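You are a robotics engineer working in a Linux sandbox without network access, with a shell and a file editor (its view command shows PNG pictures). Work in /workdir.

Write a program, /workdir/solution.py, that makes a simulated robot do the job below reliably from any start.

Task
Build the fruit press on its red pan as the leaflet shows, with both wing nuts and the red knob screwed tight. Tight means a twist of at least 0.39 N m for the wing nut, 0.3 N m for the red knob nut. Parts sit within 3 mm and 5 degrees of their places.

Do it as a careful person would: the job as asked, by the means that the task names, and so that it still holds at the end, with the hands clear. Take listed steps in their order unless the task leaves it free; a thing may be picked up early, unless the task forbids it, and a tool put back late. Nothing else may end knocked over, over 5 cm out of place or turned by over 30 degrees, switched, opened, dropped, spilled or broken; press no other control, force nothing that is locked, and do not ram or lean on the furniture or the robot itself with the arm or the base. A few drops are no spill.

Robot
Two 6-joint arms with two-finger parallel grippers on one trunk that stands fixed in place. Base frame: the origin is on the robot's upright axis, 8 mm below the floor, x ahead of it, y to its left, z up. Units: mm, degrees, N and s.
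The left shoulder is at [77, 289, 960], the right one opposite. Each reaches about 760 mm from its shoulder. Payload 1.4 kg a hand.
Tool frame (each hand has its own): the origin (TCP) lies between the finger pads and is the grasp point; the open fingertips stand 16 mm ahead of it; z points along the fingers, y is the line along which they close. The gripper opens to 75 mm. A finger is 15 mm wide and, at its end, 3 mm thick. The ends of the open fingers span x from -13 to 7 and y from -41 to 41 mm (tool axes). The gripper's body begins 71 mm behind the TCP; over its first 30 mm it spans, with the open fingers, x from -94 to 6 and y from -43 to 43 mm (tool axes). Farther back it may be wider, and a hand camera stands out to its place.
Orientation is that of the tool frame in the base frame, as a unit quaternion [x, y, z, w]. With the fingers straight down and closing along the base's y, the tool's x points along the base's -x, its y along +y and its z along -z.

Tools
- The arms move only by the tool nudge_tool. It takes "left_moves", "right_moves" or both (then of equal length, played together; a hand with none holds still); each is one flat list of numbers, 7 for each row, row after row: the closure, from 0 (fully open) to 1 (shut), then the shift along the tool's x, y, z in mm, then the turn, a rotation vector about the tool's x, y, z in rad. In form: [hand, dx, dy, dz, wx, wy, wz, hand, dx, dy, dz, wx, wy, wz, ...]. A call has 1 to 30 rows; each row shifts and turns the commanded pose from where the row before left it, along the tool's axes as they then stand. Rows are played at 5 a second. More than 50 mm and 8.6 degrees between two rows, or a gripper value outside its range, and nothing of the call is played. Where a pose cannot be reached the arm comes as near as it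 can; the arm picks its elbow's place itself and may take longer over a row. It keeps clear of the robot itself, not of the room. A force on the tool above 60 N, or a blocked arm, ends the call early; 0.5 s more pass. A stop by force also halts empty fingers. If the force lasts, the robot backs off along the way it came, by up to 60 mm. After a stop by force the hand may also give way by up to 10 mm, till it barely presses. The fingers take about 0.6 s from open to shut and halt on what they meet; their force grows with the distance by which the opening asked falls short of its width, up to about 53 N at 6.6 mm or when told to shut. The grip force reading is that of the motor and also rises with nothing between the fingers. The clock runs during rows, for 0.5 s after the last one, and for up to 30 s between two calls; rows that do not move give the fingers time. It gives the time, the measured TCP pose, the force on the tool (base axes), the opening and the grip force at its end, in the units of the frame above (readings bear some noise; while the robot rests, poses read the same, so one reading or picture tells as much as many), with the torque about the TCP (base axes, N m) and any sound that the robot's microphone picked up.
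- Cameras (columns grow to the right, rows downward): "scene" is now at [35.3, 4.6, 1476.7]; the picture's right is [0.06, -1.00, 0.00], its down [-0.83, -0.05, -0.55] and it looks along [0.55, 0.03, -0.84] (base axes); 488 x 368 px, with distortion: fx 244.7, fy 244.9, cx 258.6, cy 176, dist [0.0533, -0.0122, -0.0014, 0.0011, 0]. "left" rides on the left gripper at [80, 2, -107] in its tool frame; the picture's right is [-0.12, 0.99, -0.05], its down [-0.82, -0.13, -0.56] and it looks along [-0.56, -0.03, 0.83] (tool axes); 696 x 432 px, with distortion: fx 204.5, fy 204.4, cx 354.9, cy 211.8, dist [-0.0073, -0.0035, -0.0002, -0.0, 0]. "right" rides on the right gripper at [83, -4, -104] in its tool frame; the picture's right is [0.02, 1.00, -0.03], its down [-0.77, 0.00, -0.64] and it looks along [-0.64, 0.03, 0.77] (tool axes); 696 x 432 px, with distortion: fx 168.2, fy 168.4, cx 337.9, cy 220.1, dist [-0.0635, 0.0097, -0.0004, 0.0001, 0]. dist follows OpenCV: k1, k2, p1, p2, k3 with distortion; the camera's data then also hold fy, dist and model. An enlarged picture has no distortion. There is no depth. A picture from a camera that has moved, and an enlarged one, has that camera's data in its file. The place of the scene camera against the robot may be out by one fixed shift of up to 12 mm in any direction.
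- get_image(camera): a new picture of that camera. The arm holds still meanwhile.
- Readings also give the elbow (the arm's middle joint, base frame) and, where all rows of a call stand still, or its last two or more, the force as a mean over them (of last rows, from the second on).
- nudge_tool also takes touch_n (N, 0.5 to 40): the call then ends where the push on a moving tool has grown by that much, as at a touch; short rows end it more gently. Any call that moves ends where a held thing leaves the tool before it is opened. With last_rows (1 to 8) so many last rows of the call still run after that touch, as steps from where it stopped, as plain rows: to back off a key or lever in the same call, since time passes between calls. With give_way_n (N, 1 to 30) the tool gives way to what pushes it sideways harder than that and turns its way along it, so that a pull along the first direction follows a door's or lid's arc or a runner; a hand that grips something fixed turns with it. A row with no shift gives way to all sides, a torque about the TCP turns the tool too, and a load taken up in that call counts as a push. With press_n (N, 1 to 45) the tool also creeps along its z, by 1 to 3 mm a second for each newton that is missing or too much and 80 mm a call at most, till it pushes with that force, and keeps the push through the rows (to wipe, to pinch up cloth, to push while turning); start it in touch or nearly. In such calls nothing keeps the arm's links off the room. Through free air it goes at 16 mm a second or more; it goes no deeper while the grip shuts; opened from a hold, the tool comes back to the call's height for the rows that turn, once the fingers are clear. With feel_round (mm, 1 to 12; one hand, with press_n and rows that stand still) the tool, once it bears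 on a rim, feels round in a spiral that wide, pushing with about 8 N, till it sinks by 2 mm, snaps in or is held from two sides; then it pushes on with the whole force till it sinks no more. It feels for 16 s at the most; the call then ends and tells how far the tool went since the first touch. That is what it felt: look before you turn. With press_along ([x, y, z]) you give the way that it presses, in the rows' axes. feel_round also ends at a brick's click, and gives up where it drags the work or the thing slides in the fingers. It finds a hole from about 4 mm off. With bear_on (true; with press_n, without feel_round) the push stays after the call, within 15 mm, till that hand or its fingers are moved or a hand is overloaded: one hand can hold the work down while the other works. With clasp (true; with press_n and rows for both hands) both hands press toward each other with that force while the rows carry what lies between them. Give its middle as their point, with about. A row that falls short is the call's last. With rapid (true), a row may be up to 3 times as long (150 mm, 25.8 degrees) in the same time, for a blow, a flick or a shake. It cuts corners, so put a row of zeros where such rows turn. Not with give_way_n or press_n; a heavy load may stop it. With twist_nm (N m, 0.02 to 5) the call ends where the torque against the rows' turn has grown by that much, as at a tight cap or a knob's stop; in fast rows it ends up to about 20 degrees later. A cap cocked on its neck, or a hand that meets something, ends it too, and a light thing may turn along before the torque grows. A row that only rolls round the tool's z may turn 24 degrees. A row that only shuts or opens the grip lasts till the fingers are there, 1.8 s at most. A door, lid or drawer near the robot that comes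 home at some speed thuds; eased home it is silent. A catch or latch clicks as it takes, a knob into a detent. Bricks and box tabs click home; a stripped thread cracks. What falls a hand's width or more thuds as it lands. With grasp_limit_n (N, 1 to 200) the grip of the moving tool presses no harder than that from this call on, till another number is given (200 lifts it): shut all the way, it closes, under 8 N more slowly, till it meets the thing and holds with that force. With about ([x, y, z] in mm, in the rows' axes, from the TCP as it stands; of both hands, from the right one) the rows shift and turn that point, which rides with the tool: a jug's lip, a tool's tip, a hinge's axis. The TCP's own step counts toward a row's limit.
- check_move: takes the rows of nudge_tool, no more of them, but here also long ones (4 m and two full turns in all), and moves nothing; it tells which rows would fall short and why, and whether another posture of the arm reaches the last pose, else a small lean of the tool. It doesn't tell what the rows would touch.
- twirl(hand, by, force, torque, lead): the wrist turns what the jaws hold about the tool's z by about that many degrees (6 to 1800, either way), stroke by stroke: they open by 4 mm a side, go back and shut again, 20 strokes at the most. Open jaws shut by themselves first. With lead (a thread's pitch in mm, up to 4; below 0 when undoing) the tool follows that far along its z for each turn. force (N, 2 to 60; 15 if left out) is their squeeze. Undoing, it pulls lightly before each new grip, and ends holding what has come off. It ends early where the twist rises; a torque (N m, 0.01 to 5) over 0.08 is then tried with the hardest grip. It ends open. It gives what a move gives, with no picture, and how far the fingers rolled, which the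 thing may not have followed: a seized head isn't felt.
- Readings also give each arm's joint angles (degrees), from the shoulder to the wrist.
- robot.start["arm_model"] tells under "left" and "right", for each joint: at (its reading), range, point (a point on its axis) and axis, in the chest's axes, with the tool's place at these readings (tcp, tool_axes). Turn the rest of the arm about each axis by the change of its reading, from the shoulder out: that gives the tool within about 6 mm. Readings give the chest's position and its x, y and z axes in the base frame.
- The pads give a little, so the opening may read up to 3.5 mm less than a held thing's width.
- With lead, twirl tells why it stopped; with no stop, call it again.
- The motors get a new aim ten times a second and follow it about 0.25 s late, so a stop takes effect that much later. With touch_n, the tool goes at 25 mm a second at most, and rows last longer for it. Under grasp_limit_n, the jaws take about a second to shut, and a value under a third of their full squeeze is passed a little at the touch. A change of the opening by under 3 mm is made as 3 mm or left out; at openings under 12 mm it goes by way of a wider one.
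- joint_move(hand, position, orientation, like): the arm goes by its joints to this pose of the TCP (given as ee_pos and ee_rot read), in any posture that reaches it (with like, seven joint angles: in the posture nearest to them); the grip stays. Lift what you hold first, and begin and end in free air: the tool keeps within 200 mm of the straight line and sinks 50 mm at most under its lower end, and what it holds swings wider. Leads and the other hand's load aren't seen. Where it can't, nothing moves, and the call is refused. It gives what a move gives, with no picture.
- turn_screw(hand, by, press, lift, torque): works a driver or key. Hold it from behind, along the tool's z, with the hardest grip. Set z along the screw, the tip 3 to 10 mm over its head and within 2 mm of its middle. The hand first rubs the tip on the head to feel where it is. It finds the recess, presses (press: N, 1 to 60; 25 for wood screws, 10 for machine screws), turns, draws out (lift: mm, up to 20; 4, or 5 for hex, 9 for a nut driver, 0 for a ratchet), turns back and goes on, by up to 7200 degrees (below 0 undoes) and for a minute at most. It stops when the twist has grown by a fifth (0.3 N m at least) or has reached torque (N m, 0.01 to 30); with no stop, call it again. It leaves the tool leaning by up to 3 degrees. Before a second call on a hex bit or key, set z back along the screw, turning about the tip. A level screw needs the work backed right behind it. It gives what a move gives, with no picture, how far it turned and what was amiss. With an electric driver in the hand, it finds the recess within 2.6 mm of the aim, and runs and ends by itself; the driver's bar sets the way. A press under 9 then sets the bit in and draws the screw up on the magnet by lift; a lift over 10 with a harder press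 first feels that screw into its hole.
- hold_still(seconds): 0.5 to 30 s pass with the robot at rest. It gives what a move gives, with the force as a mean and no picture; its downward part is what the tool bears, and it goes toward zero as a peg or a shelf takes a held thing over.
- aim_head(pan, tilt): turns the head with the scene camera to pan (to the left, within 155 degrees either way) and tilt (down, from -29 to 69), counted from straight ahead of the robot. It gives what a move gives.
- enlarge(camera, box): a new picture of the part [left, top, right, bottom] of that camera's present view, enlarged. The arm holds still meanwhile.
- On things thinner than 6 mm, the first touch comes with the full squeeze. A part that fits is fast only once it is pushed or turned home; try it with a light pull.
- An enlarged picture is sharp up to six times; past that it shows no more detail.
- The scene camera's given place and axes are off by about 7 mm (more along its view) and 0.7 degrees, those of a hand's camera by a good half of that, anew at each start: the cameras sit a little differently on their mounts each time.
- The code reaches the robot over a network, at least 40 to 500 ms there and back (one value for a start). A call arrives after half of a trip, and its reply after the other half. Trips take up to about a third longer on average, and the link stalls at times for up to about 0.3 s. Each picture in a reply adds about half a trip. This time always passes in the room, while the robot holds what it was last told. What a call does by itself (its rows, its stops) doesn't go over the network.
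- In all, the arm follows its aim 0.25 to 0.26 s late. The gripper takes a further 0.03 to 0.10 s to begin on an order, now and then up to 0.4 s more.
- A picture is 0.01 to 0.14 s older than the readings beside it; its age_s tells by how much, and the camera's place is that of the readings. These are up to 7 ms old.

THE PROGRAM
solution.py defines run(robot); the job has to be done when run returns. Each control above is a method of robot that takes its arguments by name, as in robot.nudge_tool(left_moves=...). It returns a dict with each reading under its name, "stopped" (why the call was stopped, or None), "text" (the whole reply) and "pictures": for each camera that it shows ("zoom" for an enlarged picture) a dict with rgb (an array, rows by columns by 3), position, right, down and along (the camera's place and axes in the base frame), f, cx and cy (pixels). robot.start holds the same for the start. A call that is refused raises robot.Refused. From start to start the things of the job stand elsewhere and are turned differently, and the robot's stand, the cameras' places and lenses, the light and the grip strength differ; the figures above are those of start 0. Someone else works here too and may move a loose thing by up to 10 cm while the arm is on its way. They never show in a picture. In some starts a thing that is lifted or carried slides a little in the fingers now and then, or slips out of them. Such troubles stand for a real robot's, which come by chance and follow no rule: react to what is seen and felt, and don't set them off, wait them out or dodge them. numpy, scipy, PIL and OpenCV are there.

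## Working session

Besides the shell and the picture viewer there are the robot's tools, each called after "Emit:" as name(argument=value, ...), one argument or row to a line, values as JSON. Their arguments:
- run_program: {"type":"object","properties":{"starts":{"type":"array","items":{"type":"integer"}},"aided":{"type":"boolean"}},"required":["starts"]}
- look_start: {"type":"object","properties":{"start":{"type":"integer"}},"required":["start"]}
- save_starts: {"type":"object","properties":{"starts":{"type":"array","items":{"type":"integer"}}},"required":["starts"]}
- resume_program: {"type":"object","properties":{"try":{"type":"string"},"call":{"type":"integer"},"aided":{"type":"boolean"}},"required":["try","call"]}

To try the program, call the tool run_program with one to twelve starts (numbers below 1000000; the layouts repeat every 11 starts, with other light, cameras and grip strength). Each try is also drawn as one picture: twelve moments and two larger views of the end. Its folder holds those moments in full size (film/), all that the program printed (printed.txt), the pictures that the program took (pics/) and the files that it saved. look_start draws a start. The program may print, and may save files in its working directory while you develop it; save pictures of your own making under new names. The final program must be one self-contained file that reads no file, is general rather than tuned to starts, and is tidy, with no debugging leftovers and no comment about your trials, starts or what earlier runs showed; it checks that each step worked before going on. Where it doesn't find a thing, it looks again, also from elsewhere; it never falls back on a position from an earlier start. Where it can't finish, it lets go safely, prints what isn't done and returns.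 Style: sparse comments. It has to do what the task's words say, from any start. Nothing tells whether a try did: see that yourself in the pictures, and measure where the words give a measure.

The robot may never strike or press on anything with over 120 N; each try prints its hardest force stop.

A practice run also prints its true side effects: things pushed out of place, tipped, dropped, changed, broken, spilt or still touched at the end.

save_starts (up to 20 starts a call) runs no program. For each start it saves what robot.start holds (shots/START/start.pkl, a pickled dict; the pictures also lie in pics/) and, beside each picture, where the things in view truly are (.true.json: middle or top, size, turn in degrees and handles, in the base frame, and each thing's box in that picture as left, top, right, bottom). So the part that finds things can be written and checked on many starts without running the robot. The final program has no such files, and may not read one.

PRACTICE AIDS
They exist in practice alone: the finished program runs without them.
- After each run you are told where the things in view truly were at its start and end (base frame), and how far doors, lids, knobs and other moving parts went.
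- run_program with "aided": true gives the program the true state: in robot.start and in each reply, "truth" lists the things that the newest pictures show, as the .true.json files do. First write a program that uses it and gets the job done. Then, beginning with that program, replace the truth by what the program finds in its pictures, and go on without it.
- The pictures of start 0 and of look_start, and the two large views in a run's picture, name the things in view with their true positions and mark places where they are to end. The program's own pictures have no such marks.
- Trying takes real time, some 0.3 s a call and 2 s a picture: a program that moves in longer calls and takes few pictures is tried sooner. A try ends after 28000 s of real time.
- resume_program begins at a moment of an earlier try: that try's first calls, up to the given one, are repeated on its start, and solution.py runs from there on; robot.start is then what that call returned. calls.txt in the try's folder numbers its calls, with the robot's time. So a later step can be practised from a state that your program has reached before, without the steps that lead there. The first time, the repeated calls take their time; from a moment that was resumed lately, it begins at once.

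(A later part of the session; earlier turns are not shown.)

```bash
cd /workdir && cat dev/hook.py tmp/t13.py tmp/x1.py dev/look.py dev/ed.py dev/stat.py dev/lg.sh tmp/p7.py build.py
```

```text
import pickle, time, traceback, os
np.set_printoptions(precision=1, suppress=True, linewidth=220)
LOG = open('log.txt', 'w', buffering=1); T0 = time.time()
class Spy:
    def __init__(s, robot, n=0): s._r, s.start, s.Refused, s.n, s.t, s.truth = robot, robot.start, robot.Refused, n, 0, None
    def __getattr__(s, name):
        def call(**k):
            r = getattr(s._r, name)(**k); s.n += 1; s.t = r.get('time_s', s.t); s.last = r
            if r.get('truth'): s.truth = r['truth']
            extra = [l for l in r['text'].split('\n') if not l.startswith(('time_s', 'left_', 'right_', 'chest', 'head pan', 'left joints', 'right joints', 'truth', 'stops so far'))]
            if name not in ('enlarge', 'get_image') and (r.get('stopped') or extra): log('  !!', name, r.get('stopped'), str(extra)[:300])
            return r
        return call
SPY = None
def log(*a): print(f'{SPY.n:4d} {SPY.t:5.0f} {time.time()-T0:5.0f}', *a, file=LOG)
def pg(a, b):
    g = gap(a, b); return f'{g[:3]}{np.degrees(g[3:])}'
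def after(cls, name, fn):
    old = getattr(cls, name)
    def new(s, *a, **k):
        r = old(s, *a, **k); fn(s, r, *a); return r
    setattr(cls, name, new)
def vd(v): return dict(jpg=cv2.imencode('.jpg', v.rgb, [1, 93])[1], f=v.f, centre=v.centre, pose=v.pose)
def state(job):
    w, rig = job.world, job.rig; m = job.move
    return dict(n=SPY.n, scene=rig.scene, lens=rig.lens, arms={h: {k: v for k, v in a.__dict__.items() if k not in ('rig', 'palm')} for h, a in rig.arms.items()},
        world={k: getattr(w, k) for k in ('size', 'table', 'clutter', 'flats', 'plinth', 'clearings', 'letdowns')}, homes=[t.home for t in w.things], last=job.last and job.last.thing in w.things and mv(w, job.last), things=[(t.kind, t.pose, t.seat and tuple(t.seat)) for t in w.things], grip=job.grip, spot=job.spot, bench=job.eyes.bench,
        move=m and mv(w, m))
def mv(w, m): return (m.cost, m.arm.hand, w.things.index(m.thing), tuple(m.grasp), *m[4:])
def save(job, tag=''):
    pickle.dump(state(job) | dict(backdrop=getattr(job, 'packed', None)), open(f'state{SPY.n}.pkl', 'wb')); log('STATE', SPY.n, tag)
def restore(robot, S):
    job = Job.__new__(Job); rig = job.rig = Rig.__new__(Rig); w = job.world = World(); rig.robot, rig.scene, rig.lens, rig.arms, rig.reply = robot, S['scene'], S['lens'], {}, None
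    for h, d in S['arms'].items():
        a = rig.arms[h] = Arm.__new__(Arm); a.__dict__.update(d); a.rig = rig; a.palm = palm_shape(a.mount[:3, 3])
    w.__dict__.update(S['world']); w.resize(w.size)
    for k, p, s in S['things']:
        t = Thing(k, w.shapes[k], p); w.things.append(t)
        t.seat = s and min((x for g in seats(w.size) for x in g if x.kind == k), key=lambda x: norm(x.place[:3, 3] - s[1][:3, 3]))
    m = S['move']; job.move = m and Move(m[0], rig.arms[m[1]], w.things[m[2]], Grasp(*m[3]), *m[4:]); job.grip = S['grip']; job.spot = S.get('spot'); job.eyes = Eyes(rig, w)
    m = S.get('last'); job.last = Move(m[0], rig.arms[m[1]], w.things[m[2]], Grasp(*m[3]), *m[4:]) if m else None
    job.eyes.bench = S.get('bench', job.eyes.bench)
    if S.get('backdrop') is not None: w.backdrop = tones(cv2.imdecode(S['backdrop'][0], 1)), cv2.imdecode(S['backdrop'][1], 0) > 0
    job.packed = S.get('backdrop')
    for t, h in zip(w.things, S.get('homes', [])): t.home = h
    return job
JOB = None; VIEWS = []
def keep(tag, thing, fit):
    if os.path.exists(f'look{SPY.n}_{tag}.pkl'): return
    pickle.dump(dict(views=[vd(v) for v in VIEWS], state=state(JOB), thing=JOB.world.things.index(thing), fit=tuple(fit), truth=SPY.truth), open(f'look{SPY.n}_{tag}.pkl', 'wb'))
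def qual(fit): return f'q{fit.quality:.2f} s{fit.seen:.1f}'
def _look(s, r, *a): VIEWS[:] = r
after(Eyes, 'look', _look)
after(Eyes, 'survey', lambda s, r: log('survey size %.3f' % s.world.size, len(s.world.things)))
after(World, 'remember', lambda s, r, v: setattr(JOB, 'packed', (cv2.imencode('.jpg', v.rgb, [1, 97])[1], cv2.imencode('.png', np.uint8(s.backdrop[1]))[1])))
after(Job, 'survey', lambda s, r: save(s, 'surveyed'))
after(Job, 'fill', lambda s, r, *a: save(s))
after(Screwing, 'run', lambda s, r, *a: save(s.job))
after(Job, 'recover', lambda s, r: save(s, 'recovered'))
def before(cls, name, fn):
    old = getattr(cls, name)
    def new(s, *a, **k):
        fn(s, *a); return old(s, *a, **k)
    setattr(cls, name, new)
def _trouble(s, msg):
    Exception.__init__(s, msg); log('TROUBLE', msg, [f.name for f in traceback.extract_stack()[-8:-1] if f.name != 'new']); print(SPY.n, msg[:70])
    global WOES; WOES += 1
    if WOES > MOST_WOES: raise RuntimeError('too many troubles')
WOES, MOST_WOES, SEEKING = 0, 6, [0]
Trouble.__init__ = _trouble
before(Job, 'recover', lambda s: save(s, 'to recover'))
def _seek(s, spots, views):
    if spots: log('  SEEK', np.array(spots)); pickle.dump(dict(views=[vd(v) for v in views], state=state(s), thing=0, fit=(None,) * 4, truth=SPY.truth), open(f'look{SPY.n}_seek.pkl', 'wb'))
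before(Job, 'seek', _seek)
_find = World.find
def find(s, kinds, views, *a):
    n = len(s.things); t0 = time.process_time(); _find(s, kinds, views, *a); SEEKING[0] += time.process_time() - t0
    if SEEKING[0] > 420: raise RuntimeError('seeking too long')
    if a[1] < 0.45 and kinds not in ALIKE[:3] or len(a) > 3:
        for t in s.things[n:]:
            s.things.remove(t); log('  FOUND', t.kind, t.at, 'up %.2f' % t.pose[2, 2], 'least', a[1], qual(s.pin_down(t.kind, t.pose, views))); s.things.append(t)
World.find = find
after(Eyes, 'anchor', lambda s, r, v: log('    anchor', qual(r), pg(r.pose, s.world.pan.pose)))
after(World, 'move_press', lambda s, r, p: log('    PRESS MOVED', p[:3, 3], np.degrees(yaw_of(p)).round(1)))
after(Eyes, 'in_hand', lambda s, r, a, t, v, *k: (log('    in_hand', qual(r), pg(inv(a.tool()) @ r.pose, inv(a.tool()) @ t.pose)), keep('hand', t, r)))
after(Eyes, 'standing', lambda s, r, t, *a: (log('    standing', qual(r), pg(r.pose, t.pose)), keep('stand', t, r)))
after(Eyes, 'seated', lambda s, r, t, p, *a: (log('  SEATED', t.kind, qual(r), pg(inv(s.world.pan.pose) @ r.pose, p)), keep('seat', t, r)))
after(Planner, 'next_move', lambda s, r, *a: log('MOVE', r[0].thing.kind, r[0].thing.at, r[0].arm.hand, 'direct' if r[1] else 'STAGE', f'cost {r[0].cost:.1f} tilt {np.degrees(np.arcsin(-r[0].grasp.tool[2,0])):.0f} w {r[0].grasp.width:.1f} short {r[0].short:.1f}'))
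after(Job, 'pick', lambda s, r, m: log('    gripped', m.arm.width, m.arm.miss(), m.arm.force))
after(Job, 'aim', lambda s, r, *a: log('    aimed', s.move.arm.miss(), s.move.arm.force))
after(Job, 'sink', lambda s, r, h, *a: log(f'    sink {h:.1f}', s.move.arm.miss(), s.move.arm.force, s.move.arm.width))
after(Arm, 'shake', lambda s, r, *a: log('    SHAKEN'))
def tr(name): return [(t['centre'], t.get('yaw')) for t in SPY.truth or [] if name in t['name']]
after(Screwing, '__init__', lambda s, r, *a: log('SCREW', s.thing.kind, s.arm.hand, np.degrees(s.sweep[2:])))
after(Job, 'descend', lambda s, r, a, *k: log('    descended', pg(a.goal, a.tool()), a.force))
after(Screwing, 'tighten', lambda s, r: log('    held', s.holder.width, pg(s.holder.goal, s.holder.tool()), s.holder.force))
after(Screwing, 'swing', lambda s, r, *a: log(f'    swing {np.degrees(s.azimuth):.0f}', pg(s.arm.goal, s.arm.tool()), s.arm.force, f'tw {s.twist():.2f} w', s.arm.width, 'H', gap(s.holder.goal, s.holder.tool())[[0, 1, 5]] * [1, 1, 57.3]))
after(Screwing, 'stroke', lambda s, r, *a: log('  STROKE', r, pg(inv(s.world.pan.pose) @ s.thing.pose, s.thing.seat.place)))
after(Screwing, 'look', lambda s, r: log('    pan', tr('pan')))
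def begin(robot, resume=None):
    global SPY, JOB
    import glob
    S = resume and pickle.load(open(resume, 'rb'))
    if not S and robot.start['time_s'] > 1:
        Q = {h: fused_joints(h, robot.start) for h in SIDE}
        A = [pickle.load(open(p, 'rb')) for p in sorted(glob.glob('/workdir/runs/*/state*.pkl'), reverse=True)]
        D = [max(np.abs(a['q'] - Q[h]).max() for h, a in S['arms'].items()) for S in A]; S = A[np.argmin(D)]
        print('state', S['n'], min(D)); assert min(D) < 0.01
    SPY = Spy(robot, S['n'] if S else 0)
    JOB = restore(SPY, S) if S else Job(SPY)
    return JOB
def run(robot):
    job=begin(robot); w=job.world
    try:
        if not w.things: job.persist(job.survey)
        elif job.last or job.move: job.recover()
        for group in seats(w.size):
            kind=group[0].kind; P=Planner(job.rig,w,kind); todo=[]
            for s in group:
                own=[t for t in w.of(kind) if t.seat and np.allclose(t.seat.place,s.place)]
                if not own: todo.append(s)
                elif kind in TIGHT and gap(own[0].pose,w.pan.pose@s.place)[2]>1.5: own[0].seat=s; job.persist(lambda: finish(job,P,s))
            for seat in P.order(todo): job.persist(lambda: finish(job,P,seat))
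        print('ALL DONE',SPY.n,SPY.t)
        if 'extra' in globals(): extra(job)
        job.free_hands()
    except Exception as e:
        log(traceback.format_exc()); print('FAILED',repr(e)); save(job)
    if w.things:
        V=job.eyes.look(apply(w.pan.pose,w.press().corners)); keep('end',w.pan,Fit(w.pan.pose,0,0,1))
def extra(job):
    w=job.world
    for t,top in (w.of('nut')[0],0.7),(w.of('nut')[1],0.7),(w.of('knob')[0],1.3),(w.of('nut')[0],1.5):
        S=Screwing(job,t); S.take_places(); S.holder.open_to(0,1)
        for k in range(2):
            start,S.grasp=S.next_grip(); S.swing(start,opening=S.gape); S.arm.trim(); S.arm.open_to(0,2); out=[]
            while S.azimuth>S.sweep.low-0.1 and S.twist()<top:
                S.swing(S.azimuth-0.09,3); out.append('%.0f:%.2f'%(np.degrees(start-S.azimuth-S.follow()[1]),S.twist()))
            done=S.twist()>=top
            S.azimuth+=S.follow()[1]; S.arm.goal=S.arm.tool(); S.swing(S.azimuth); out.append('rest %.0f:%.2f'%(np.degrees(start-S.azimuth-S.follow()[1]),S.twist()))
            print(t.kind,S.arm.width,' '.join(out)); S.arm.open_to(S.gape,1); S.look()
            if done: break
        S.leave()
import os; os.environ['OPENBLAS_NUM_THREADS']='1'
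import sys; sys.path.insert(0,'/workdir/dev')
from util import *
import lib
_src=open('/workdir/dev/hook.py').read()
exec(_src[_src.index('def restore'):_src.index('JOB = None')]); exec(_src[_src.index('def pg'):_src.index('def after')])
def getlook(path):
    D=pickle.load(open(path,'rb')); job=restore(None,D['state']); rig,w=job.rig,job.world
    blocks=[(PLINTH,w.plinth)]+[b for a in rig.arms.values() for b in a.blocks()]
    views=[]
    for d in D['views']:
        v=View(cv2.imdecode(d['jpg'],1),d['f'],d['centre'],d['pose']); v.blocks=blocks; v.name=min(['scene','left','right'],key=lambda n:norm(rig.camera(n)[:3,3]-v.eye)); views.append(v)
    return D,job,views,w.things[D['thing']],Fit(*D['fit'])
def draw(path,size=640):
    D,job,views,t,fit=getlook(path); t.pose=fit.pose
    return [label(overlay(v,job.world.blocks(),v.blocks,size=size),v.name+' '+pg(v.pose,job.rig.camera(v.name))) for v in views]
if __name__=='__main__':
    ims=[i for p in sys.argv[2:] for i in draw(f'/workdir/runs/{sys.argv[1]}/look{p}.pkl',int(os.environ.get('SZ',620)))]
    sheet(ims,int(os.environ.get('COLS',3)))
def sub(f,a,b):
    f=f if '/' in f else f'/workdir/src/{f}.py'
    s=open(f).read(); assert s.count(a)==1,(f,a,s.count(a)); open(f,'w').write(s.replace(a,b))
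def cut(f,a,b,new):
    """replace from marker a up to (not including) marker b"""
    f=f if '/' in f else f'/workdir/src/{f}.py'
    s=open(f).read(); assert s.count(a)==1,(f,a,s.count(a)); i=s.index(a); j=s.index(b,i+1) if b else len(s); open(f,'w').write(s[:i]+new+s[j:])
import sys,re,glob
for r in sys.argv[1:]:
  for p in sorted(glob.glob(f'/workdir/runs/{r}*/log.txt')):
    L=open(p).read().split('\n'); S=[];St=[];H=[];A=[]; last=''
    num=lambda s:[float(x) for x in re.findall(r'-?\d+\.\d*',s)]
    for l in L:
        if 'MOVE ' in l: last='M'; kind=l.split('MOVE ')[1][:3]
        if 'SCREW' in l or 'TROUBLE' in l: last='X'
        if last!='M': continue
        if 'SEATED' in l: v=num(l.split('SEATED')[1]); S.append(f'{kind}{v[4]:.1f}')
        if 'standing' in l: v=num(l.split('standing')[1]); St.append(f'{(v[2]**2+v[3]**2)**.5:.1f}/{v[4]:.0f}')
        if 'in_hand' in l: v=num(l.split('in_hand')[1]); H.append(f'{v[0]:.2f}'[2:])
        if 'anchor' in l: v=num(l.split('anchor')[1]); A.append(v[0])
    print(p.split('/')[-2],'seat z',' '.join(S)); print('   stand',' '.join(St)); print('   hand',' '.join(H),'anchor min',min(A,default=0))
cut -c1-135 /workdir/runs/$1/log.txt | grep -v "anchor\|STROKE F\|w [56][0-9]\.\|w 4[5-7]\.\| pan \[" | awk '{ if ($0 ~ /tw -?0\.0/) n++; else {if (n) print "   ... " n " free"; n=0; print}}'
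import sys; sys.path.insert(0,'/workdir/dev')
from look import *
for kind in HOLDS:
    sh=SHAPES[kind]; seen=set()
    for h in HOLDS[kind]:
        row=[]
        for t in TILTS:
            g=grasp_at(h,t,1.0); P=lambda o:np.vstack([apply(at,s.skin) for s,at in jaws(np.eye(4),o)]+[palm_shape([82,0,-105]).skin])
            row.append('%4.1f/%4.1f'%(sh.distance(apply(g.tool,P(g.width))).min(),sh.distance(apply(g.approach,P(g.opening))).min()))
        r=' '.join(row[::2])
        if r not in seen: print(kind[:5],h.low,h.width,h.azimuth,np.array(h.at),h.twist,r)
        seen.add(r)
import sys,os
MODS=[m for m in ['head','kin','arm','view','solid','shapes','fit','survey','plan','job','screw','main'] if os.path.exists(f'/workdir/src/{m}.py')]
src=''.join(open(f'/workdir/src/{m}.py').read() for m in MODS)
open('/workdir/dev/lib.py','w').write(src)
extra=''.join('\n\n'+open(f).read() for f in sys.argv[1:])
open('/workdir/solution.py','w').write(src+extra)
```

```bash
cd /workdir && cat src/view.py dev/util.py; df -h /workdir | tail -1; du -sh runs
```

```text
def lens_matrix(lens):
    return np.array([[lens["f"], 0, lens["cx"] - 0.5], [0, lens.get("fy", lens["f"]), lens["cy"] - 0.5], [0, 0, 1]])


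def distorted(lens, rays):
    points = np.c_[rays, np.ones(len(rays))]
    return cv2.projectPoints(points, np.zeros(3), np.zeros(3), lens_matrix(lens),
                             np.array(lens.get("dist", [0] * 5), float))[0][:, 0]


class View:
    """An undistorted picture with the pose of its camera and whatever of the robot blocks it."""

    def __init__(self, rgb, f, centre, camera, valid=None):
        self.rgb, self.f, self.centre, self.pose = rgb, f, np.asarray(centre, float), camera
        self.valid = np.ones(rgb.shape[:2], bool) if valid is None else valid
        self.blocks, self.cache, self.fresh = [], {}, None

    @classmethod
    def of(cls, picture, camera):
        rgb, matrix = picture["rgb"], lens_matrix(picture)
        valid = None
        if "dist" in picture:
            flat = matrix.copy()
            flat[1, 1] = flat[0, 0]
            u, v = cv2.initUndistortRectifyMap(matrix, np.array(picture["dist"], float), None, flat,
                                               rgb.shape[1::-1], cv2.CV_32FC1)
            valid = (u > 0) & (v > 0) & (u < rgb.shape[1] - 1) & (v < rgb.shape[0] - 1)
            rgb = cv2.remap(rgb, u, v, cv2.INTER_CUBIC, borderMode=cv2.BORDER_REPLICATE)
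        return cls(rgb, picture["f"], matrix[:2, 2], camera, valid)

    @property
    def eye(self):
        return self.pose[:3, 3]

    def rebase(self, change):
        self.pose = change @ self.pose
        self.blocks = [(shape, change @ at) for shape, at in self.blocks]

    def project(self, points):
        local = apply(inv(self.pose), points)
        depth = np.maximum(local[..., 2], 1e-3)
        return local[..., :2] / depth[..., None] * self.f + self.centre, local[..., 2]

    def inside(self, uv, border=2):
        height, width = self.valid.shape
        u, v = uv[..., 0], uv[..., 1]
        ok = (u >= border) & (v >= border) & (u < width - border - 1) & (v < height - border - 1)
        return ok & self.valid[np.clip(v, 0, height - 1).astype(int), np.clip(u, 0, width - 1).astype(int)]

    def on_plane(self, uv, z):
        rays = np.c_[(np.atleast_2d(uv) - self.centre) / self.f, np.ones(len(np.atleast_2d(uv)))] @ self.pose[:3, :3].T
        return self.eye + rays * ((z - self.eye[2]) / rays[:, 2:])


def features(view, keep):
    grey = cv2.cvtColor(view.rgb, cv2.COLOR_RGB2GRAY)
    sift = cv2.SIFT_create(2000, contrastThreshold=0.02, enable_precise_upscale=True)
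    keys, codes = sift.detectAndCompute(grey, (keep & view.valid).astype(np.uint8))
    if len(keys) < 20:
        return np.zeros((0, 2)), np.zeros((0, 128), np.float32), np.zeros(0)
    rays = (np.array([k.pt for k in keys]) - view.centre) / view.f
    weight = view.f / np.sqrt(np.maximum(1, np.array([k.size for k in keys]) / 4))
    return rays, np.sqrt(codes / codes.sum(axis=1, keepdims=True)), weight


def tracks(views, found):
    """Chains matching features; gives each sighting's view, point number, ray and weight."""
    first = np.cumsum([0] + [len(f[0]) for f in found])
    links = []
    for i, j in itertools.combinations(range(len(views)), 2):
        if views[i].pose[:3, 2] @ views[j].pose[:3, 2] < 0.4 or min(len(found[i][0]), len(found[j][0])) < 20:
            continue
        likeness = found[i][1] @ found[j][1].T
        rows, best = np.arange(len(likeness)), likeness.argmax(axis=1)
        top = likeness[rows, best]
        mutual = likeness.max(axis=0)[best] <= top
        likeness[rows, best] = 0
        good = np.flatnonzero(mutual & (1 - top < 0.68 * (1 - likeness.max(axis=1))))
        if len(good) < 14:
            continue
        _, agree = cv2.findEssentialMat(found[i][0][good], found[j][0][best[good]], np.eye(3), cv2.USAC_ACCURATE,
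                                        0.999, 1 / min(views[i].f, views[j].f))
        if agree is not None and agree.sum() >= 13 and agree.mean() > 0.35:
            links += [(-top[k], first[i] + k, first[j] + best[k]) for k in good[agree[:, 0] > 0]]
    owner = np.repeat(np.arange(len(views)), np.diff(first))
    group = {}
    for _, a, b in sorted(links):
        one, other = group.setdefault(a, {owner[a]: a}), group.setdefault(b, {owner[b]: b})
        if not one.keys() & other.keys():
            one.update(other)
            group.update({k: one for k in other.values()})
    chains = [list(g.values()) for g in {id(g): g for g in group.values()}.values() if len(g) >= 2]
    if len(chains) < 100:
        raise Trouble("the cameras show too little to calibrate the arms")
    members = np.concatenate(chains)
    number = np.repeat(np.arange(len(chains)), [len(c) for c in chains])
    return (owner[members], number, np.vstack([f[0] for f in found])[members],
            np.concatenate([f[2] for f in found])[members])


def summed(index, values, count):
    total = np.zeros((count,) + values.shape[1:])
    np.add.at(total, index, values)
    return total


def triangulate(cameras, seen_by, number, rays):
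    count = number.max() + 1
    way = unit(np.einsum("nij,nj->ni", cameras[seen_by, :3, :3], np.c_[rays, np.ones(len(rays))]))
    across = np.eye(3) - way[:, :, None] * way[:, None]
    eyes = cameras[seen_by, :3, 3]
    lhs = summed(number, across + 3e-4 * np.eye(3), count)
    rhs = summed(number, np.einsum("nij,nj->ni", across, eyes) + 3e-4 * (eyes + 1000 * way), count)
    return np.linalg.solve(lhs, rhs[..., None])[..., 0]


def adjust(model, spread, firmness, seen_by, number, rays, weight):
    """Bundle adjustment in which model(errors) predicts the cameras to within firmness."""
    errors = np.zeros(len(spread))
    cameras = model(errors)
    size, count = 6 * len(cameras), number.max() + 1
    tie = 1 / np.ravel(firmness) ** 2
    rows = np.broadcast_to(6 * seen_by[:, None, None] + np.arange(6)[:, None], (len(rays), 6, 3)).ravel()
    columns = np.broadcast_to(3 * number[:, None, None] + np.arange(3), (len(rays), 6, 3)).ravel()
    for turn in range(32):
        expected = model(errors)
        if turn in (0, 3, 6, 10, 14, 20):
            points = triangulate(cameras, seen_by, number, rays)
            slope = np.column_stack([np.ravel([gap(a, b) for a, b in zip(model(errors + 0.01 * d), expected)]) /
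                                     (0.01 * s) for d, s in zip(np.diag(spread), spread)])
        axes = cameras[seen_by, :3, :3]
        reach = points[number] - cameras[seen_by, :3, 3]
        local = np.einsum("nji,nj->ni", axes, reach)
        depth = np.maximum(local[:, 2:], 40)
        miss = (local[:, :2] / depth - rays) * weight[:, None]
        by_local = np.concatenate([np.tile(np.eye(2), (len(rays), 1, 1)), -(local[:, :2] / depth)[..., None]], axis=2)
        by_point = np.einsum("nij,nkj->nik", by_local, axes) * (weight[:, None] / depth)[..., None]
        by_camera = np.concatenate([-by_point, np.cross(by_point, reach[:, None])], axis=2)
        off = np.linalg.norm(miss, axis=1)
        trust = (local[:, 2] > 40) / (1 + (off / max(0.5, 15 * 0.78 ** turn)) ** 2) / 0.4 ** 2
        pair = lambda a, b: np.einsum("n,nia,nib->nab", trust, a, b)
        pull = lambda a: np.einsum("n,nia,ni->na", trust, a, miss)
        point_block = summed(number, pair(by_point, by_point), count)
        point_block = np.linalg.inv(point_block * (1 + 1e-5 * np.eye(3)) + 1e-5 * np.eye(3))
        point_block = sparse.bsr_matrix((point_block, np.arange(count), np.arange(count + 1))).tocsr()
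        point_pull = summed(number, pull(by_point), count).ravel()
        mixed = sparse.csr_matrix((pair(by_camera, by_point).ravel(), (rows, columns)), shape=(size, 3 * count))
        link = np.hstack([np.eye(size), -slope])
        stray = np.ravel([gap(a, b) for a, b in zip(cameras, expected)])
        lhs = link.T @ (link * tie[:, None]) + np.diag(np.r_[np.zeros(size), spread ** -2])
        rhs = link.T @ (tie * stray) + np.r_[np.zeros(size), errors / spread ** 2]
        lhs[:size, :size] += (sparse.block_diag(list(summed(seen_by, pair(by_camera, by_camera), len(cameras)))) -
                              mixed @ point_block @ mixed.T).toarray()
        rhs[:size] += summed(seen_by, pull(by_camera), len(cameras)).ravel() - mixed @ (point_block @ point_pull)
        step = -np.linalg.solve(lhs, rhs)
        points = points - (point_block @ (point_pull + mixed.T @ step[:size])).reshape(-1, 3)
        cameras = np.array([nudged(c, d) for c, d in zip(cameras, step[:size].reshape(-1, 6))])
        errors = errors + step[size:]
    firm = (np.bincount(number, off < 1) >= 3) & (np.bincount(number, off > 1.5) == 0)
    return errors, cameras, points[firm]


def calibrate(rig, shots, scene_view):
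    """Finds the arms' joint offsets, bases and camera mounts, and the scene camera's pose, from pictures of the room."""
    views = [view for _, _, _, view in shots] + [scene_view]
    found = []
    for arm, _, _, view in shots:
        dark = np.percentile([v.rgb.max(axis=2) for a, _, _, v in shots if a is arm], 70, axis=0) < 105
        dark[:int(view.centre[1] - 0.15 * view.f)] = False
        found.append(features(view, cv2.dilate(dark.astype(np.uint8), np.ones((21, 21))) == 0))
    found.append(features(scene_view, True))
    arms = list(rig.arms.values())
    mounts, scene = [arm.mount for arm in arms], rig.scene
    spread = np.r_[np.tile(np.r_[np.radians([0.3, 0.7, 0.7, 2.5, 2.5, 3]), [8] * 3, [0.012] * 3, 3, 3, 6, [0.008] * 3], 2),
                   [7] * 3, [0.01] * 3]

    def model(errors):
        for arm, mount, own in zip(arms, mounts, errors[:36].reshape(2, 18)):
            arm.offset = own[:6]
            arm.base = nudged(pose(base_of(arm.hand)), own[6:12]) @ pose(-base_of(arm.hand))
            arm.mount = mount @ nudged(np.eye(4), own[12:])
        return np.array([arm.true_pose(q, slack) @ arm.mount for arm, q, slack, _ in shots] +
                        [nudged(scene, errors[36:])])

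    firmness = [[0.35] * 3 + [0.0012] * 3] * len(views)
    errors, cameras, cloud = adjust(model, spread, firmness, *tracks(views, found))
    model(errors)
    for view, camera in zip(views, cameras):
        view.pose = camera
    rig.scene = cameras[-1]
    return cloud


def box_around(rig, name, points, most):
    """The box of a camera's plain picture that holds the points, enlarging no more than most times."""
    lens = rig.lens[name]
    local = apply(inv(rig.camera(name)), points)
    rays = local[:, :2] / np.maximum(local[:, 2:], 20)
    size = np.array(lens["size"])
    uv = np.clip(distorted(lens, np.clip(rays, -0.55 * size / lens["f"], 0.55 * size / lens["f"])), 0, size)
    half = np.maximum(np.ptp(uv, axis=0), size / most) / 2
    middle = np.clip((uv.min(axis=0) + uv.max(axis=0)) / 2, half, size - half)
    return middle - half, middle + half


def enlarged(rig, name, low, high):
    box = [int(v) for v in np.r_[np.floor(low), np.ceil(high)].clip(0, np.tile(rig.lens[name]["size"], 2))]
    return View.of(rig.robot.enlarge(camera=name, box=box)["pictures"]["zoom"], rig.camera(name))


def mosaic(rig, low, high, f):
    """One scene picture of focal length f, put together from enlargements that cover a box."""
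    lens = rig.lens["scene"]
    tile = np.array(lens["size"]) * lens["f"] / f
    counts = np.maximum(1, np.ceil((high - low) / tile - 0.1)).astype(int)
    step = (high - low) / counts
    tiles = [enlarged(rig, "scene", low + step * k - 2, low + step * np.add(k, 1) + 2) for k in np.ndindex(*counts)]
    if len(tiles) == 1:
        return tiles[0]
    corners = np.array([(np.array([[0, 0], t.rgb.shape[1::-1]]) - t.centre) / t.f for t in tiles]).reshape(-1, 2)
    centre, size = -corners.min(axis=0) * f, tuple(int(v) for v in np.ptp(corners, axis=0) * f)
    total, weight = np.zeros(size[::-1] + (3,), np.float32), np.zeros(size[::-1], np.float32)
    for view in tiles:
        warp = np.c_[np.eye(2) * f / view.f, centre - view.centre * f / view.f]
        fade = np.minimum(ndimage.distance_transform_edt(np.pad(view.valid, 1))[1:-1, 1:-1] - 1, 12)
        fade = cv2.warpAffine(fade.astype(np.float32), warp, size)
        total += fade[..., None] * cv2.warpAffine(view.rgb, warp, size, flags=cv2.INTER_CUBIC,
                                                  borderMode=cv2.BORDER_REPLICATE)
        weight += fade
    rgb = np.clip(total / np.maximum(weight, 1e-6)[..., None], 0, 255).astype(np.uint8)
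    return View(rgb, f, centre, rig.scene, ndimage.binary_erosion(weight > 0.5, iterations=3))


PARK = np.radians([-66, -24, 112, 72, 0, 0])
CALIBRATION = np.radians([
    [-29, -22, 97, 71, -7, -61], [-2, 31, 57, 79, -27, -102], [46, 1, 113, 63, 45, -83], [51, 30, 77, 72, 53, -83],
    [43, -9, 124, 16, 34, -76], [10, -39, 116, 65, 22, -51], [49, -41, 140, 28, 15, 101], [44, 27, 48, 79, 19, 91],
    [6, 2, 105, 49, -51, 32], [-10, 12, 104, 61, -57, 108], [-15, 12, 103, 77, -45, 72]])


def mirrored(arm, q):
    side = SIDE[arm.hand]
    return q * [side, 1, 1, 1, side, side]


def tour(rig):
    """Pictures from many postures high over the table; leaves both arms parked."""
    shots = []
    for arm in rig.arms.values():
        arm.swing(mirrored(arm, PARK))
    for arm in rig.arms.values():
        for q in CALIBRATION:
            arm.swing(mirrored(arm, q), rest=2)
            picture = rig.robot.get_image(camera=arm.hand)["pictures"][arm.hand]
            shots.append((arm, arm.q, arm.slack, View.of(picture, camera_pose(picture))))
        arm.swing(mirrored(arm, PARK))
    return shots
import sys,pickle; sys.path.insert(0,'/workdir/dev')
from lib import *
np.set_printoptions(precision=1,suppress=True,linewidth=200)
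def mkview(d): return View(d['rgb'],d['f'],d['centre'],d['pose'],d['valid'])
def bright(im,g=0.7): return np.clip(255*(im/255.)**g,0,255).astype(np.uint8)
def sheet(ims,cols,out='/workdir/tmp/a.png',sc=1):
    ims=[cv2.resize(i,None,fx=sc,fy=sc,interpolation=cv2.INTER_AREA if sc<1 else cv2.INTER_CUBIC) if sc!=1 else i for i in ims]
    H=max(i.shape[0] for i in ims);W=max(i.shape[1] for i in ims)
    m=np.zeros((H*((len(ims)+cols-1)//cols),W*cols,3),np.uint8)
    for j,i in enumerate(ims): m[j//cols*H:j//cols*H+i.shape[0],j%cols*W:j%cols*W+i.shape[1]]=i
    cv2.imwrite(out,m[...,::-1])
def label(im,t): cv2.putText(im,t,(4,16),0,0.5,(0,0,0),3); cv2.putText(im,t,(4,16),0,0.5,(255,255,0),1); return im
def ortho(v,O,ex,ey,xr,yr,ppm,step=10,g=0.7):
    xs=np.arange(xr[0],xr[1],1/ppm); ys=np.arange(yr[1],yr[0],-1/ppm)
    P=np.array(O)+xs[None,:,None]*np.array(ex)+ys[:,None,None]*np.array(ey)
    uv=v.project(P)[0].astype(np.float32); im=bright(cv2.remap(v.rgb,uv[...,0],uv[...,1],cv2.INTER_CUBIC),g); o=im.copy()
    for x in range(int(np.ceil(xr[0]/step))*step,int(xr[1]),step):
        u=int(round((x-xr[0])*ppm)); cv2.line(o,(u,0),(u,len(ys)),(255,0,255) if x==0 else (0,255,255),1)
    for y in range(int(np.ceil(yr[0]/step))*step,int(yr[1]),step):
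        w=int(round((yr[1]-y)*ppm)); cv2.line(o,(0,w),(len(xs),w),(255,0,255) if y==0 else (0,255,255),1)
    im=cv2.addWeighted(im,.68,o,.32,0); k=step*(1 if step*ppm>=30 else 2)
    for x in range(int(np.ceil(xr[0]/k))*k,int(xr[1]),k): cv2.putText(im,str(x),(int((x-xr[0])*ppm)-8,len(ys)-4),0,0.38,(255,255,0),1)
    for y in range(int(np.ceil(yr[0]/k))*k,int(yr[1]),k): cv2.putText(im,str(y),(1,int((yr[1]-y)*ppm)+4),0,0.38,(255,255,0),1)
    return im
def load(s):
    D=pickle.load(open(f'/workdir/runs/009_start{s}/data.pkl','rb')); views=[]
    for d in D['views']:
        v=mkview(d['v']); a=D['state']['arms'][d['h']]; T=v.pose@inv(a['mount']); v.blocks=jaws(T,75)+[(palm_shape([0,0,-300]),T)]; views.append(v)
    return D,mkview(D['scene']),views
def overlay(v,things,blocks=(),crop=None,size=None,col=(0,255,255)):
    im=bright(v.rgb,.8); U=[v.project(visible(s,T,v,[b for b in list(things)+list(blocks) if b[1] is not T])[0])[0] for s,T in things]; uv=np.vstack(U); lo=np.zeros(2,int); k=1
    if crop and len(uv): lo=np.maximum(uv.min(0)-crop,0).astype(int); hi=(uv.max(0)+crop).astype(int); im=im[lo[1]:hi[1],lo[0]:hi[0]]
    if size: k=size/max(im.shape[:2]); im=cv2.resize(im,None,fx=k,fy=k,interpolation=cv2.INTER_CUBIC if k>1 else cv2.INTER_AREA)
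    im=np.ascontiguousarray(im)
    for q in ((uv-lo+.5)*k-.5): cv2.circle(im,tuple((q*16).astype(int)),13,col,-1,cv2.LINE_AA,4)
    return im
def plot(series,H=130,W=1200):
    ims=[]
    for name,ys in series:
        ys=np.atleast_2d(ys); lo,hi=ys.min()-1e-6,ys.max()+1e-6; im=np.full((H,W,3),255,np.uint8); im[-1]=0
        for y,c in zip(ys,[(200,0,0),(0,0,220),(0,150,0),(0,0,0)]):
            P=np.c_[np.linspace(5,W-5,len(y)),(hi-y)/(hi-lo)*(H-10)+5].astype(np.int32); cv2.polylines(im,[P],False,c,1,cv2.LINE_AA)
            for p in P: cv2.circle(im,tuple(map(int,p)),2,c,-1)
        ims.append(label(im,f'{name} {lo:.2f}..{hi:.2f}'))
    sheet(ims,1)
def offline(s):
    D=pickle.load(open(f'/workdir/runs/009_start{s}/data.pkl','rb')); W=pickle.load(open(f'/workdir/tmp/w{s}.pkl','rb'))
    class R: start=D['start']
    rig=Rig(R)
    for h,a in rig.arms.items():
        for k in 'offset','base','mount': setattr(a,k,D['state']['arms'][h][k])
    rig.scene=D['state']['scene']; rig.rebase(W['change'])
    w=World(); w.resize(W['size']); w.table=W['table']; w.things=[Thing(k,w.shapes[k],p) for k,p in W['things']]
    w.clutter=W['clutter']; w.tidy(); sv=mkview(D['scene']); sv.rebase(W['change']); w.find_flats(sv); w.sv=sv; w.plinth=pose([[154.8,154.1,155.4,147.9,158.3,156.9,154.3,153.2,160.5,163.1,162.6][s],0,857])
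    if s==8: [setattr(t,'pose',upright([620,-420,w.table],0)) for t in w.things if t.at[0]>=820]
    return rig,w
/dev/vda        252G  3.2G   79G   4% /
1.7G	runs
```

```bash
cd /workdir && python3 tmp/p7.py | cut -c1-170
```

```text
ring 4 17.6 -45 [43.3 30.5] 0.0 -5.6/-5.1 -3.7/-1.9 -2.8/-0.7 -0.1/ 1.6 -0.1/ 3.8 -0.0/ 3.9  0.0/ 4.1 -2.3/-0.9 -8.0/-7.6
ring 4 17.6 -45 [36.9 36.9] 0.0 -3.0/-2.7 -0.8/ 1.3  0.0/ 3.2  0.0/ 5.5  0.0/ 5.5  0.0/ 5.5  0.0/ 1.6 -4.0/-3.2 -7.7/-6.7
ring 4 17.6 -45 [30.5 43.3] 0.0 -2.1/-0.4 -0.0/ 4.1 -0.0/ 5.5  0.0/ 4.3 -0.0/ 3.2 -1.2/ 1.2 -3.1/ 0.8 -5.0/-5.0 -7.3/-6.5
ring 4 17.6 135 [43.3 30.5] 0.0 -2.1/-0.4 -0.0/ 4.1  0.0/ 5.5 -0.0/ 4.3 -0.0/ 3.2 -1.2/ 1.2 -3.1/ 0.8 -5.0/-5.0 -7.3/-6.5
ring 4 17.6 135 [36.9 36.9] 0.0 -3.0/-2.7 -0.8/ 1.3  0.0/ 3.2  0.0/ 5.5  0.0/ 5.5  0.0/ 5.5 -0.0/ 1.6 -4.0/-3.2 -7.7/-6.7
ring 4 17.6 135 [30.5 43.3] 0.0 -5.6/-5.1 -3.7/-1.9 -2.8/-0.7 -0.1/ 1.6 -0.1/ 3.8  0.0/ 3.9  0.0/ 4.1 -2.3/-0.9 -8.0/-7.6
ring 4 17.6 0 [ 9.  52.2] 0.0 -5.6/-5.1 -3.7/-1.9 -2.8/-0.7 -0.1/ 1.6 -0.1/ 3.8 -0.0/ 3.9 -0.0/ 4.1 -2.3/-0.9 -8.0/-7.6
ring 4 17.6 0 [ 0.  52.2] 0.0 -3.0/-2.7 -0.8/ 1.3 -0.0/ 3.2 -0.0/ 5.5 -0.0/ 5.5 -0.0/ 5.5 -0.0/ 1.6 -4.0/-3.2 -7.7/-6.7
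ring 4 17.6 0 [-9.  52.2] 0.0 -2.1/-0.4 -0.0/ 4.1 -0.0/ 5.5 -0.0/ 4.3 -0.0/ 3.2 -1.2/ 1.2 -3.1/ 0.8 -5.0/-5.0 -7.3/-6.5
ring 4 17.6 45 [-36.9  36.9] 0.0 -3.0/-2.7 -0.8/ 1.3 -0.0/ 3.2 -0.0/ 5.5  0.0/ 5.5 -0.0/ 5.5  0.0/ 1.6 -4.0/-3.2 -7.7/-6.7
ring 4 17.6 225 [-30.5  43.3] 0.0 -2.1/-0.4 -0.0/ 4.1  0.0/ 5.5 -0.0/ 4.3  0.0/ 3.2 -1.2/ 1.2 -3.1/ 0.8 -5.0/-5.0 -7.3/-6.5
ring 4 17.6 225 [-36.9  36.9] 0.0 -3.0/-2.7 -0.8/ 1.3  0.0/ 3.2 -0.0/ 5.5  0.0/ 5.5 -0.0/ 5.5  0.0/ 1.6 -4.0/-3.2 -7.7/-6.7
hoop 6 2.7 -45 [49.2 36.5] 0.0 -1.2/-0.9 -1.2/ 1.2 -0.0/ 4.1 -0.0/ 6.3 -0.0/ 6.6 -0.0/ 6.6 -0.0/ 6.6 -0.0/ 2.5 -1.3/-1.3
hoop 8 2.7 -45 [49.2 36.5] 0.0 -1.2/-0.1 -0.0/ 3.2 -0.0/ 4.1 -0.0/ 6.6 -0.0/ 6.6 -0.0/ 6.6 -0.0/ 6.6 -0.0/ 3.1 -1.3/-1.3
hoop 6 2.7 -45 [42.8 42.8] 0.0 -0.1/ 0.9 -0.0/ 5.3 -0.0/ 6.6 -0.0/ 6.6 -0.0/ 6.6 -0.0/ 6.6 -0.0/ 5.1 -0.0/-0.3 -1.3/-1.3
hoop 8 2.7 -45 [42.8 42.8] 0.0 -0.0/ 1.3 -0.0/ 5.3 -0.0/ 6.6 -0.0/ 6.6 -0.0/ 6.6 -0.0/ 6.6 -0.0/ 6.5 -0.0/ 1.7 -1.3/-1.3
hoop 6 2.7 -45 [36.5 49.2] 0.0 -0.0/ 2.4 -0.0/ 6.6 -0.0/ 6.6 -0.0/ 6.6 -0.0/ 6.6 -0.0/ 6.1 -0.0/ 3.6 -0.9/-1.2 -1.1/-1.3
hoop 8 2.7 -45 [36.5 49.2] 0.0 -0.0/ 3.6 -0.0/ 6.6 -0.0/ 6.6 -0.0/ 6.6 -0.0/ 6.6 -0.0/ 6.1 -0.0/ 5.6 -0.5/-0.6 -1.1/-1.3
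hoop 6 2.7 135 [49.2 36.5] 0.0 -0.0/ 2.4 -0.0/ 6.6 -0.0/ 6.6 -0.0/ 6.6 -0.0/ 6.6 -0.0/ 6.1 -0.0/ 3.6 -0.9/-1.2 -6.8/-5.2
hoop 8 2.7 135 [49.2 36.5] 0.0 -0.0/ 3.6 -0.0/ 6.6 -0.0/ 6.6 -0.0/ 6.6 -0.0/ 6.6 -0.0/ 6.1 -0.0/ 5.6 -0.5/-0.6 -7.9/-5.2
hoop 6 2.7 135 [42.8 42.8] 0.0 -0.1/ 0.9 -0.0/ 5.3 -0.0/ 6.6 -0.0/ 6.6 -0.0/ 6.6 -0.0/ 6.6 -0.0/ 5.1 -0.0/-0.3 -6.1/-5.8
hoop 8 2.7 135 [42.8 42.8] 0.0 -0.0/ 1.3 -0.0/ 5.3 -0.0/ 6.6 -0.0/ 6.6 -0.0/ 6.6 -0.0/ 6.6 -0.0/ 6.5 -0.0/ 1.7 -7.9/-7.6
hoop 6 2.7 135 [36.5 49.2] 0.0 -1.2/-0.9 -1.2/ 1.2 -0.0/ 4.1 -0.0/ 6.3 -0.0/ 6.6 -0.0/ 6.6 -0.0/ 6.6 -0.0/ 2.5 -6.1/-5.6
hoop 8 2.7 135 [36.5 49.2] 0.0 -1.2/-0.1 -0.0/ 3.2 -0.0/ 4.1 -0.0/ 6.6 -0.0/ 6.6 -0.0/ 6.6 -0.0/ 6.6 -0.0/ 3.1 -7.9/-6.3
hoop 8 2.7 45 [-42.8  42.8] 0.0 -0.0/ 1.3 -0.0/ 5.3 -0.0/ 6.6 -0.0/ 6.6 -0.0/ 6.6 -0.0/ 6.6 -0.0/ 6.5 -0.0/ 1.7 -7.9/-6.5
stave 72 11 0.0 [-7  0] 0.0  0.0/ 5.5  0.0/ 5.5  0.0/ 5.5  0.0/ 5.5  0.0/ 5.5  0.0/ 5.5  0.0/ 5.5  0.0/ 5.5  0.0/ 5.5
stave 72 11 0.0 [0 0] -36  0.0/ 5.0  0.0/ 4.6  0.0/ 4.8  0.0/ 5.2  0.0/ 4.5  0.0/ 4.7  0.0/ 4.6  0.0/ 4.6  0.0/ 5.3
stave 72 11 0.0 [0 0] -24  0.0/ 4.7  0.0/ 4.8  0.0/ 4.3  0.0/ 4.3  0.0/ 5.4  0.0/ 4.8  0.0/ 4.5  0.0/ 4.7  0.0/ 5.2
stave 72 11 0.0 [0 0] -12  0.0/ 4.7  0.0/ 4.6  0.0/ 4.8  0.0/ 5.2  0.0/ 5.8  0.0/ 5.5  0.0/ 5.1  0.0/ 4.7  0.0/ 4.6
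stave 72 31.6 90 [0 0] 0.0  0.0/ 5.5  0.0/ 5.5  0.0/ 5.5  0.0/ 5.5  0.0/ 5.5  0.0/ 5.5  0.0/ 5.5 -0.0/ 5.5  0.0/ 5.5
stave 80 11 0.0 [0 0] -36  0.0/ 5.0  0.0/ 4.8  0.0/ 4.9  0.0/ 5.4  0.0/ 5.3  0.0/ 4.7  0.0/ 4.9  0.0/ 4.6  0.0/ 5.3
stave 80 11 0.0 [0 0] -24  0.0/ 4.7  0.0/ 4.8  0.0/ 4.7  0.0/ 5.4  0.0/ 6.3  0.0/ 5.5  0.0/ 4.6  0.0/ 4.7  0.0/ 5.2
stave 80 11 0.0 [0 0] -12  0.0/ 4.7  0.0/ 4.6  0.0/ 4.8  0.0/ 5.9  0.0/ 6.3  0.0/ 5.9  0.0/ 5.4  0.0/ 4.8  0.0/ 4.6
stave 68 31.6 90 [ 0.  -5.5] 0.0  0.0/ 5.5  0.0/ 5.5  0.0/ 5.5  0.0/ 5.5  0.0/ 5.5  0.0/ 5.5  0.0/ 5.5 -0.0/ 5.5 -0.0/ 5.5
long  40 17.5 0.0 [0 0] 0.0  0.0/ 5.4  0.2/ 5.6  0.0/ 5.4  0.0/ 5.4  0.2/ 5.6  0.0/ 5.4  0.0/ 5.4  0.1/ 5.5  0.2/ 5.6
long  47 17.5 0.0 [0 0] 0.0  0.0/ 5.4  0.2/ 5.6  0.4/ 5.4  0.1/ 5.4  0.2/ 5.6  0.0/ 5.4  0.0/ 5.4  0.1/ 5.5  0.2/ 5.6
long  32 17.5 0.0 [-2.5  0. ] 0.0  0.1/ 5.5  0.0/ 5.4  0.0/ 5.4  0.0/ 5.4  0.0/ 5.4  0.0/ 5.4  0.0/ 5.4  0.1/ 5.5  0.2/ 5.6
short 21 17.5 0.0 [0 0] 0.0  0.0/ 5.4  0.2/ 5.6  0.0/ 5.4  0.0/ 5.4  0.2/ 5.6  0.0/ 5.4  0.0/ 5.4  0.1/ 5.5  0.2/ 5.6
short 28 17.5 0.0 [0 0] 0.0  0.0/ 5.4  0.2/ 5.6  0.4/ 5.4  0.1/ 5.4  0.2/ 5.6  0.0/ 5.4  0.0/ 5.4  0.1/ 5.5  0.2/ 5.6
short 21 17.5 0.0 [-2.5  0. ] 0.0  0.1/ 5.5  0.0/ 5.4  0.0/ 5.4  0.0/ 5.4  0.0/ 5.4  0.0/ 5.4  0.0/ 5.4  0.2/ 5.5  0.2/ 5.6
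plate 100 20.4 0.0 [0 0] 0.0  0.0/ 5.4  0.2/ 5.6  0.0/ 5.4  0.0/ 5.4  0.2/ 5.6  0.0/ 5.4  0.0/ 5.4  0.1/ 5.5  0.2/ 5.6
plate 106 20.4 0.0 [0 0] 0.0  0.0/ 5.4  0.2/ 5.6  0.0/ 5.4  0.1/ 5.4  0.2/ 5.6  0.0/ 5.4  0.0/ 5.4  0.1/ 5.5  0.2/ 5.6
plate 80 20.4 0.0 [0 0] 0.0  0.0/ 5.4  0.1/ 5.5  0.0/ 5.4  0.0/ 5.4  0.1/ 5.5  0.0/ 5.4  0.0/ 5.4  0.1/ 5.5  0.2/ 5.6
beam 70 11 0.0 [0 0] 0.0 -0.1/ 1.8 -0.1/ 1.7 -0.1/ 1.7 -0.1/ 1.7 -0.1/ 1.8 -0.1/ 1.8 -0.0/ 1.8 -0.0/ 1.8 -0.0/ 1.9
beam 5 31.4 0.0 [0 0] 0.0  0.0/ 5.4  0.2/ 5.0 -3.3/-3.3 -0.2/-0.2 -1.5/-1.5  0.0/ 5.4  0.0/ 5.4  0.1/ 5.5 -4.6/-4.6
nut 3 18.8 -17 [0 0] 0.0  0.1/ 5.5  0.3/ 5.4  0.3/ 5.6  0.1/ 5.5  0.1/ 5.5  0.1/ 5.5  0.1/ 5.6  0.1/ 5.5  0.1/ 5.5
nut 3 18.8 0 [0 0] 0.0  0.2/ 5.4  0.3/ 5.6  0.4/ 5.8  0.1/ 5.5  0.2/ 5.6  0.0/ 5.4  0.0/ 5.4  0.1/ 5.5  0.2/ 5.6
nut 10 42 75 [0 0] 0.0  1.0/ 4.7  1.1/ 4.6  1.0/ 4.4  0.5/ 4.6  0.4/ 4.7  0.6/ 5.2  0.9/ 5.1  1.2/ 4.9  0.8/ 4.3
nut 10 42 90 [0 0] 0.0  0.5/ 4.8  0.2/ 4.7  0.3/ 4.9  0.7/ 4.7  0.5/ 4.7  0.4/ 4.9  0.3/ 4.8  0.4/ 4.9  0.5/ 4.8
handl 2.6 8.2 0 [24  0] 0.0 -2.0/ 1.7 -0.2/ 2.3  0.1/ 2.9  0.1/ 3.5  0.0/ 3.7  0.2/ 1.3 -0.6/-0.6 -2.5/-2.3 -5.1/-2.3
handl 2.6 8.2 180 [24  0] 0.0 -4.7/-2.3 -1.6/-1.2 -0.9/-0.9  0.1/ 1.4  0.0/ 2.9  0.2/ 3.2  0.1/ 3.4 -1.1/ 1.3 -2.6/ 2.0
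knob 5 29.5 0.0 [0 0] 0.0 -0.0/ 5.2 -0.1/ 5.3  0.2/ 5.2  0.1/ 5.2 -0.0/ 5.4 -0.1/ 5.2 -0.2/ 5.2 -0.1/ 5.2 -0.0/ 5.4
```

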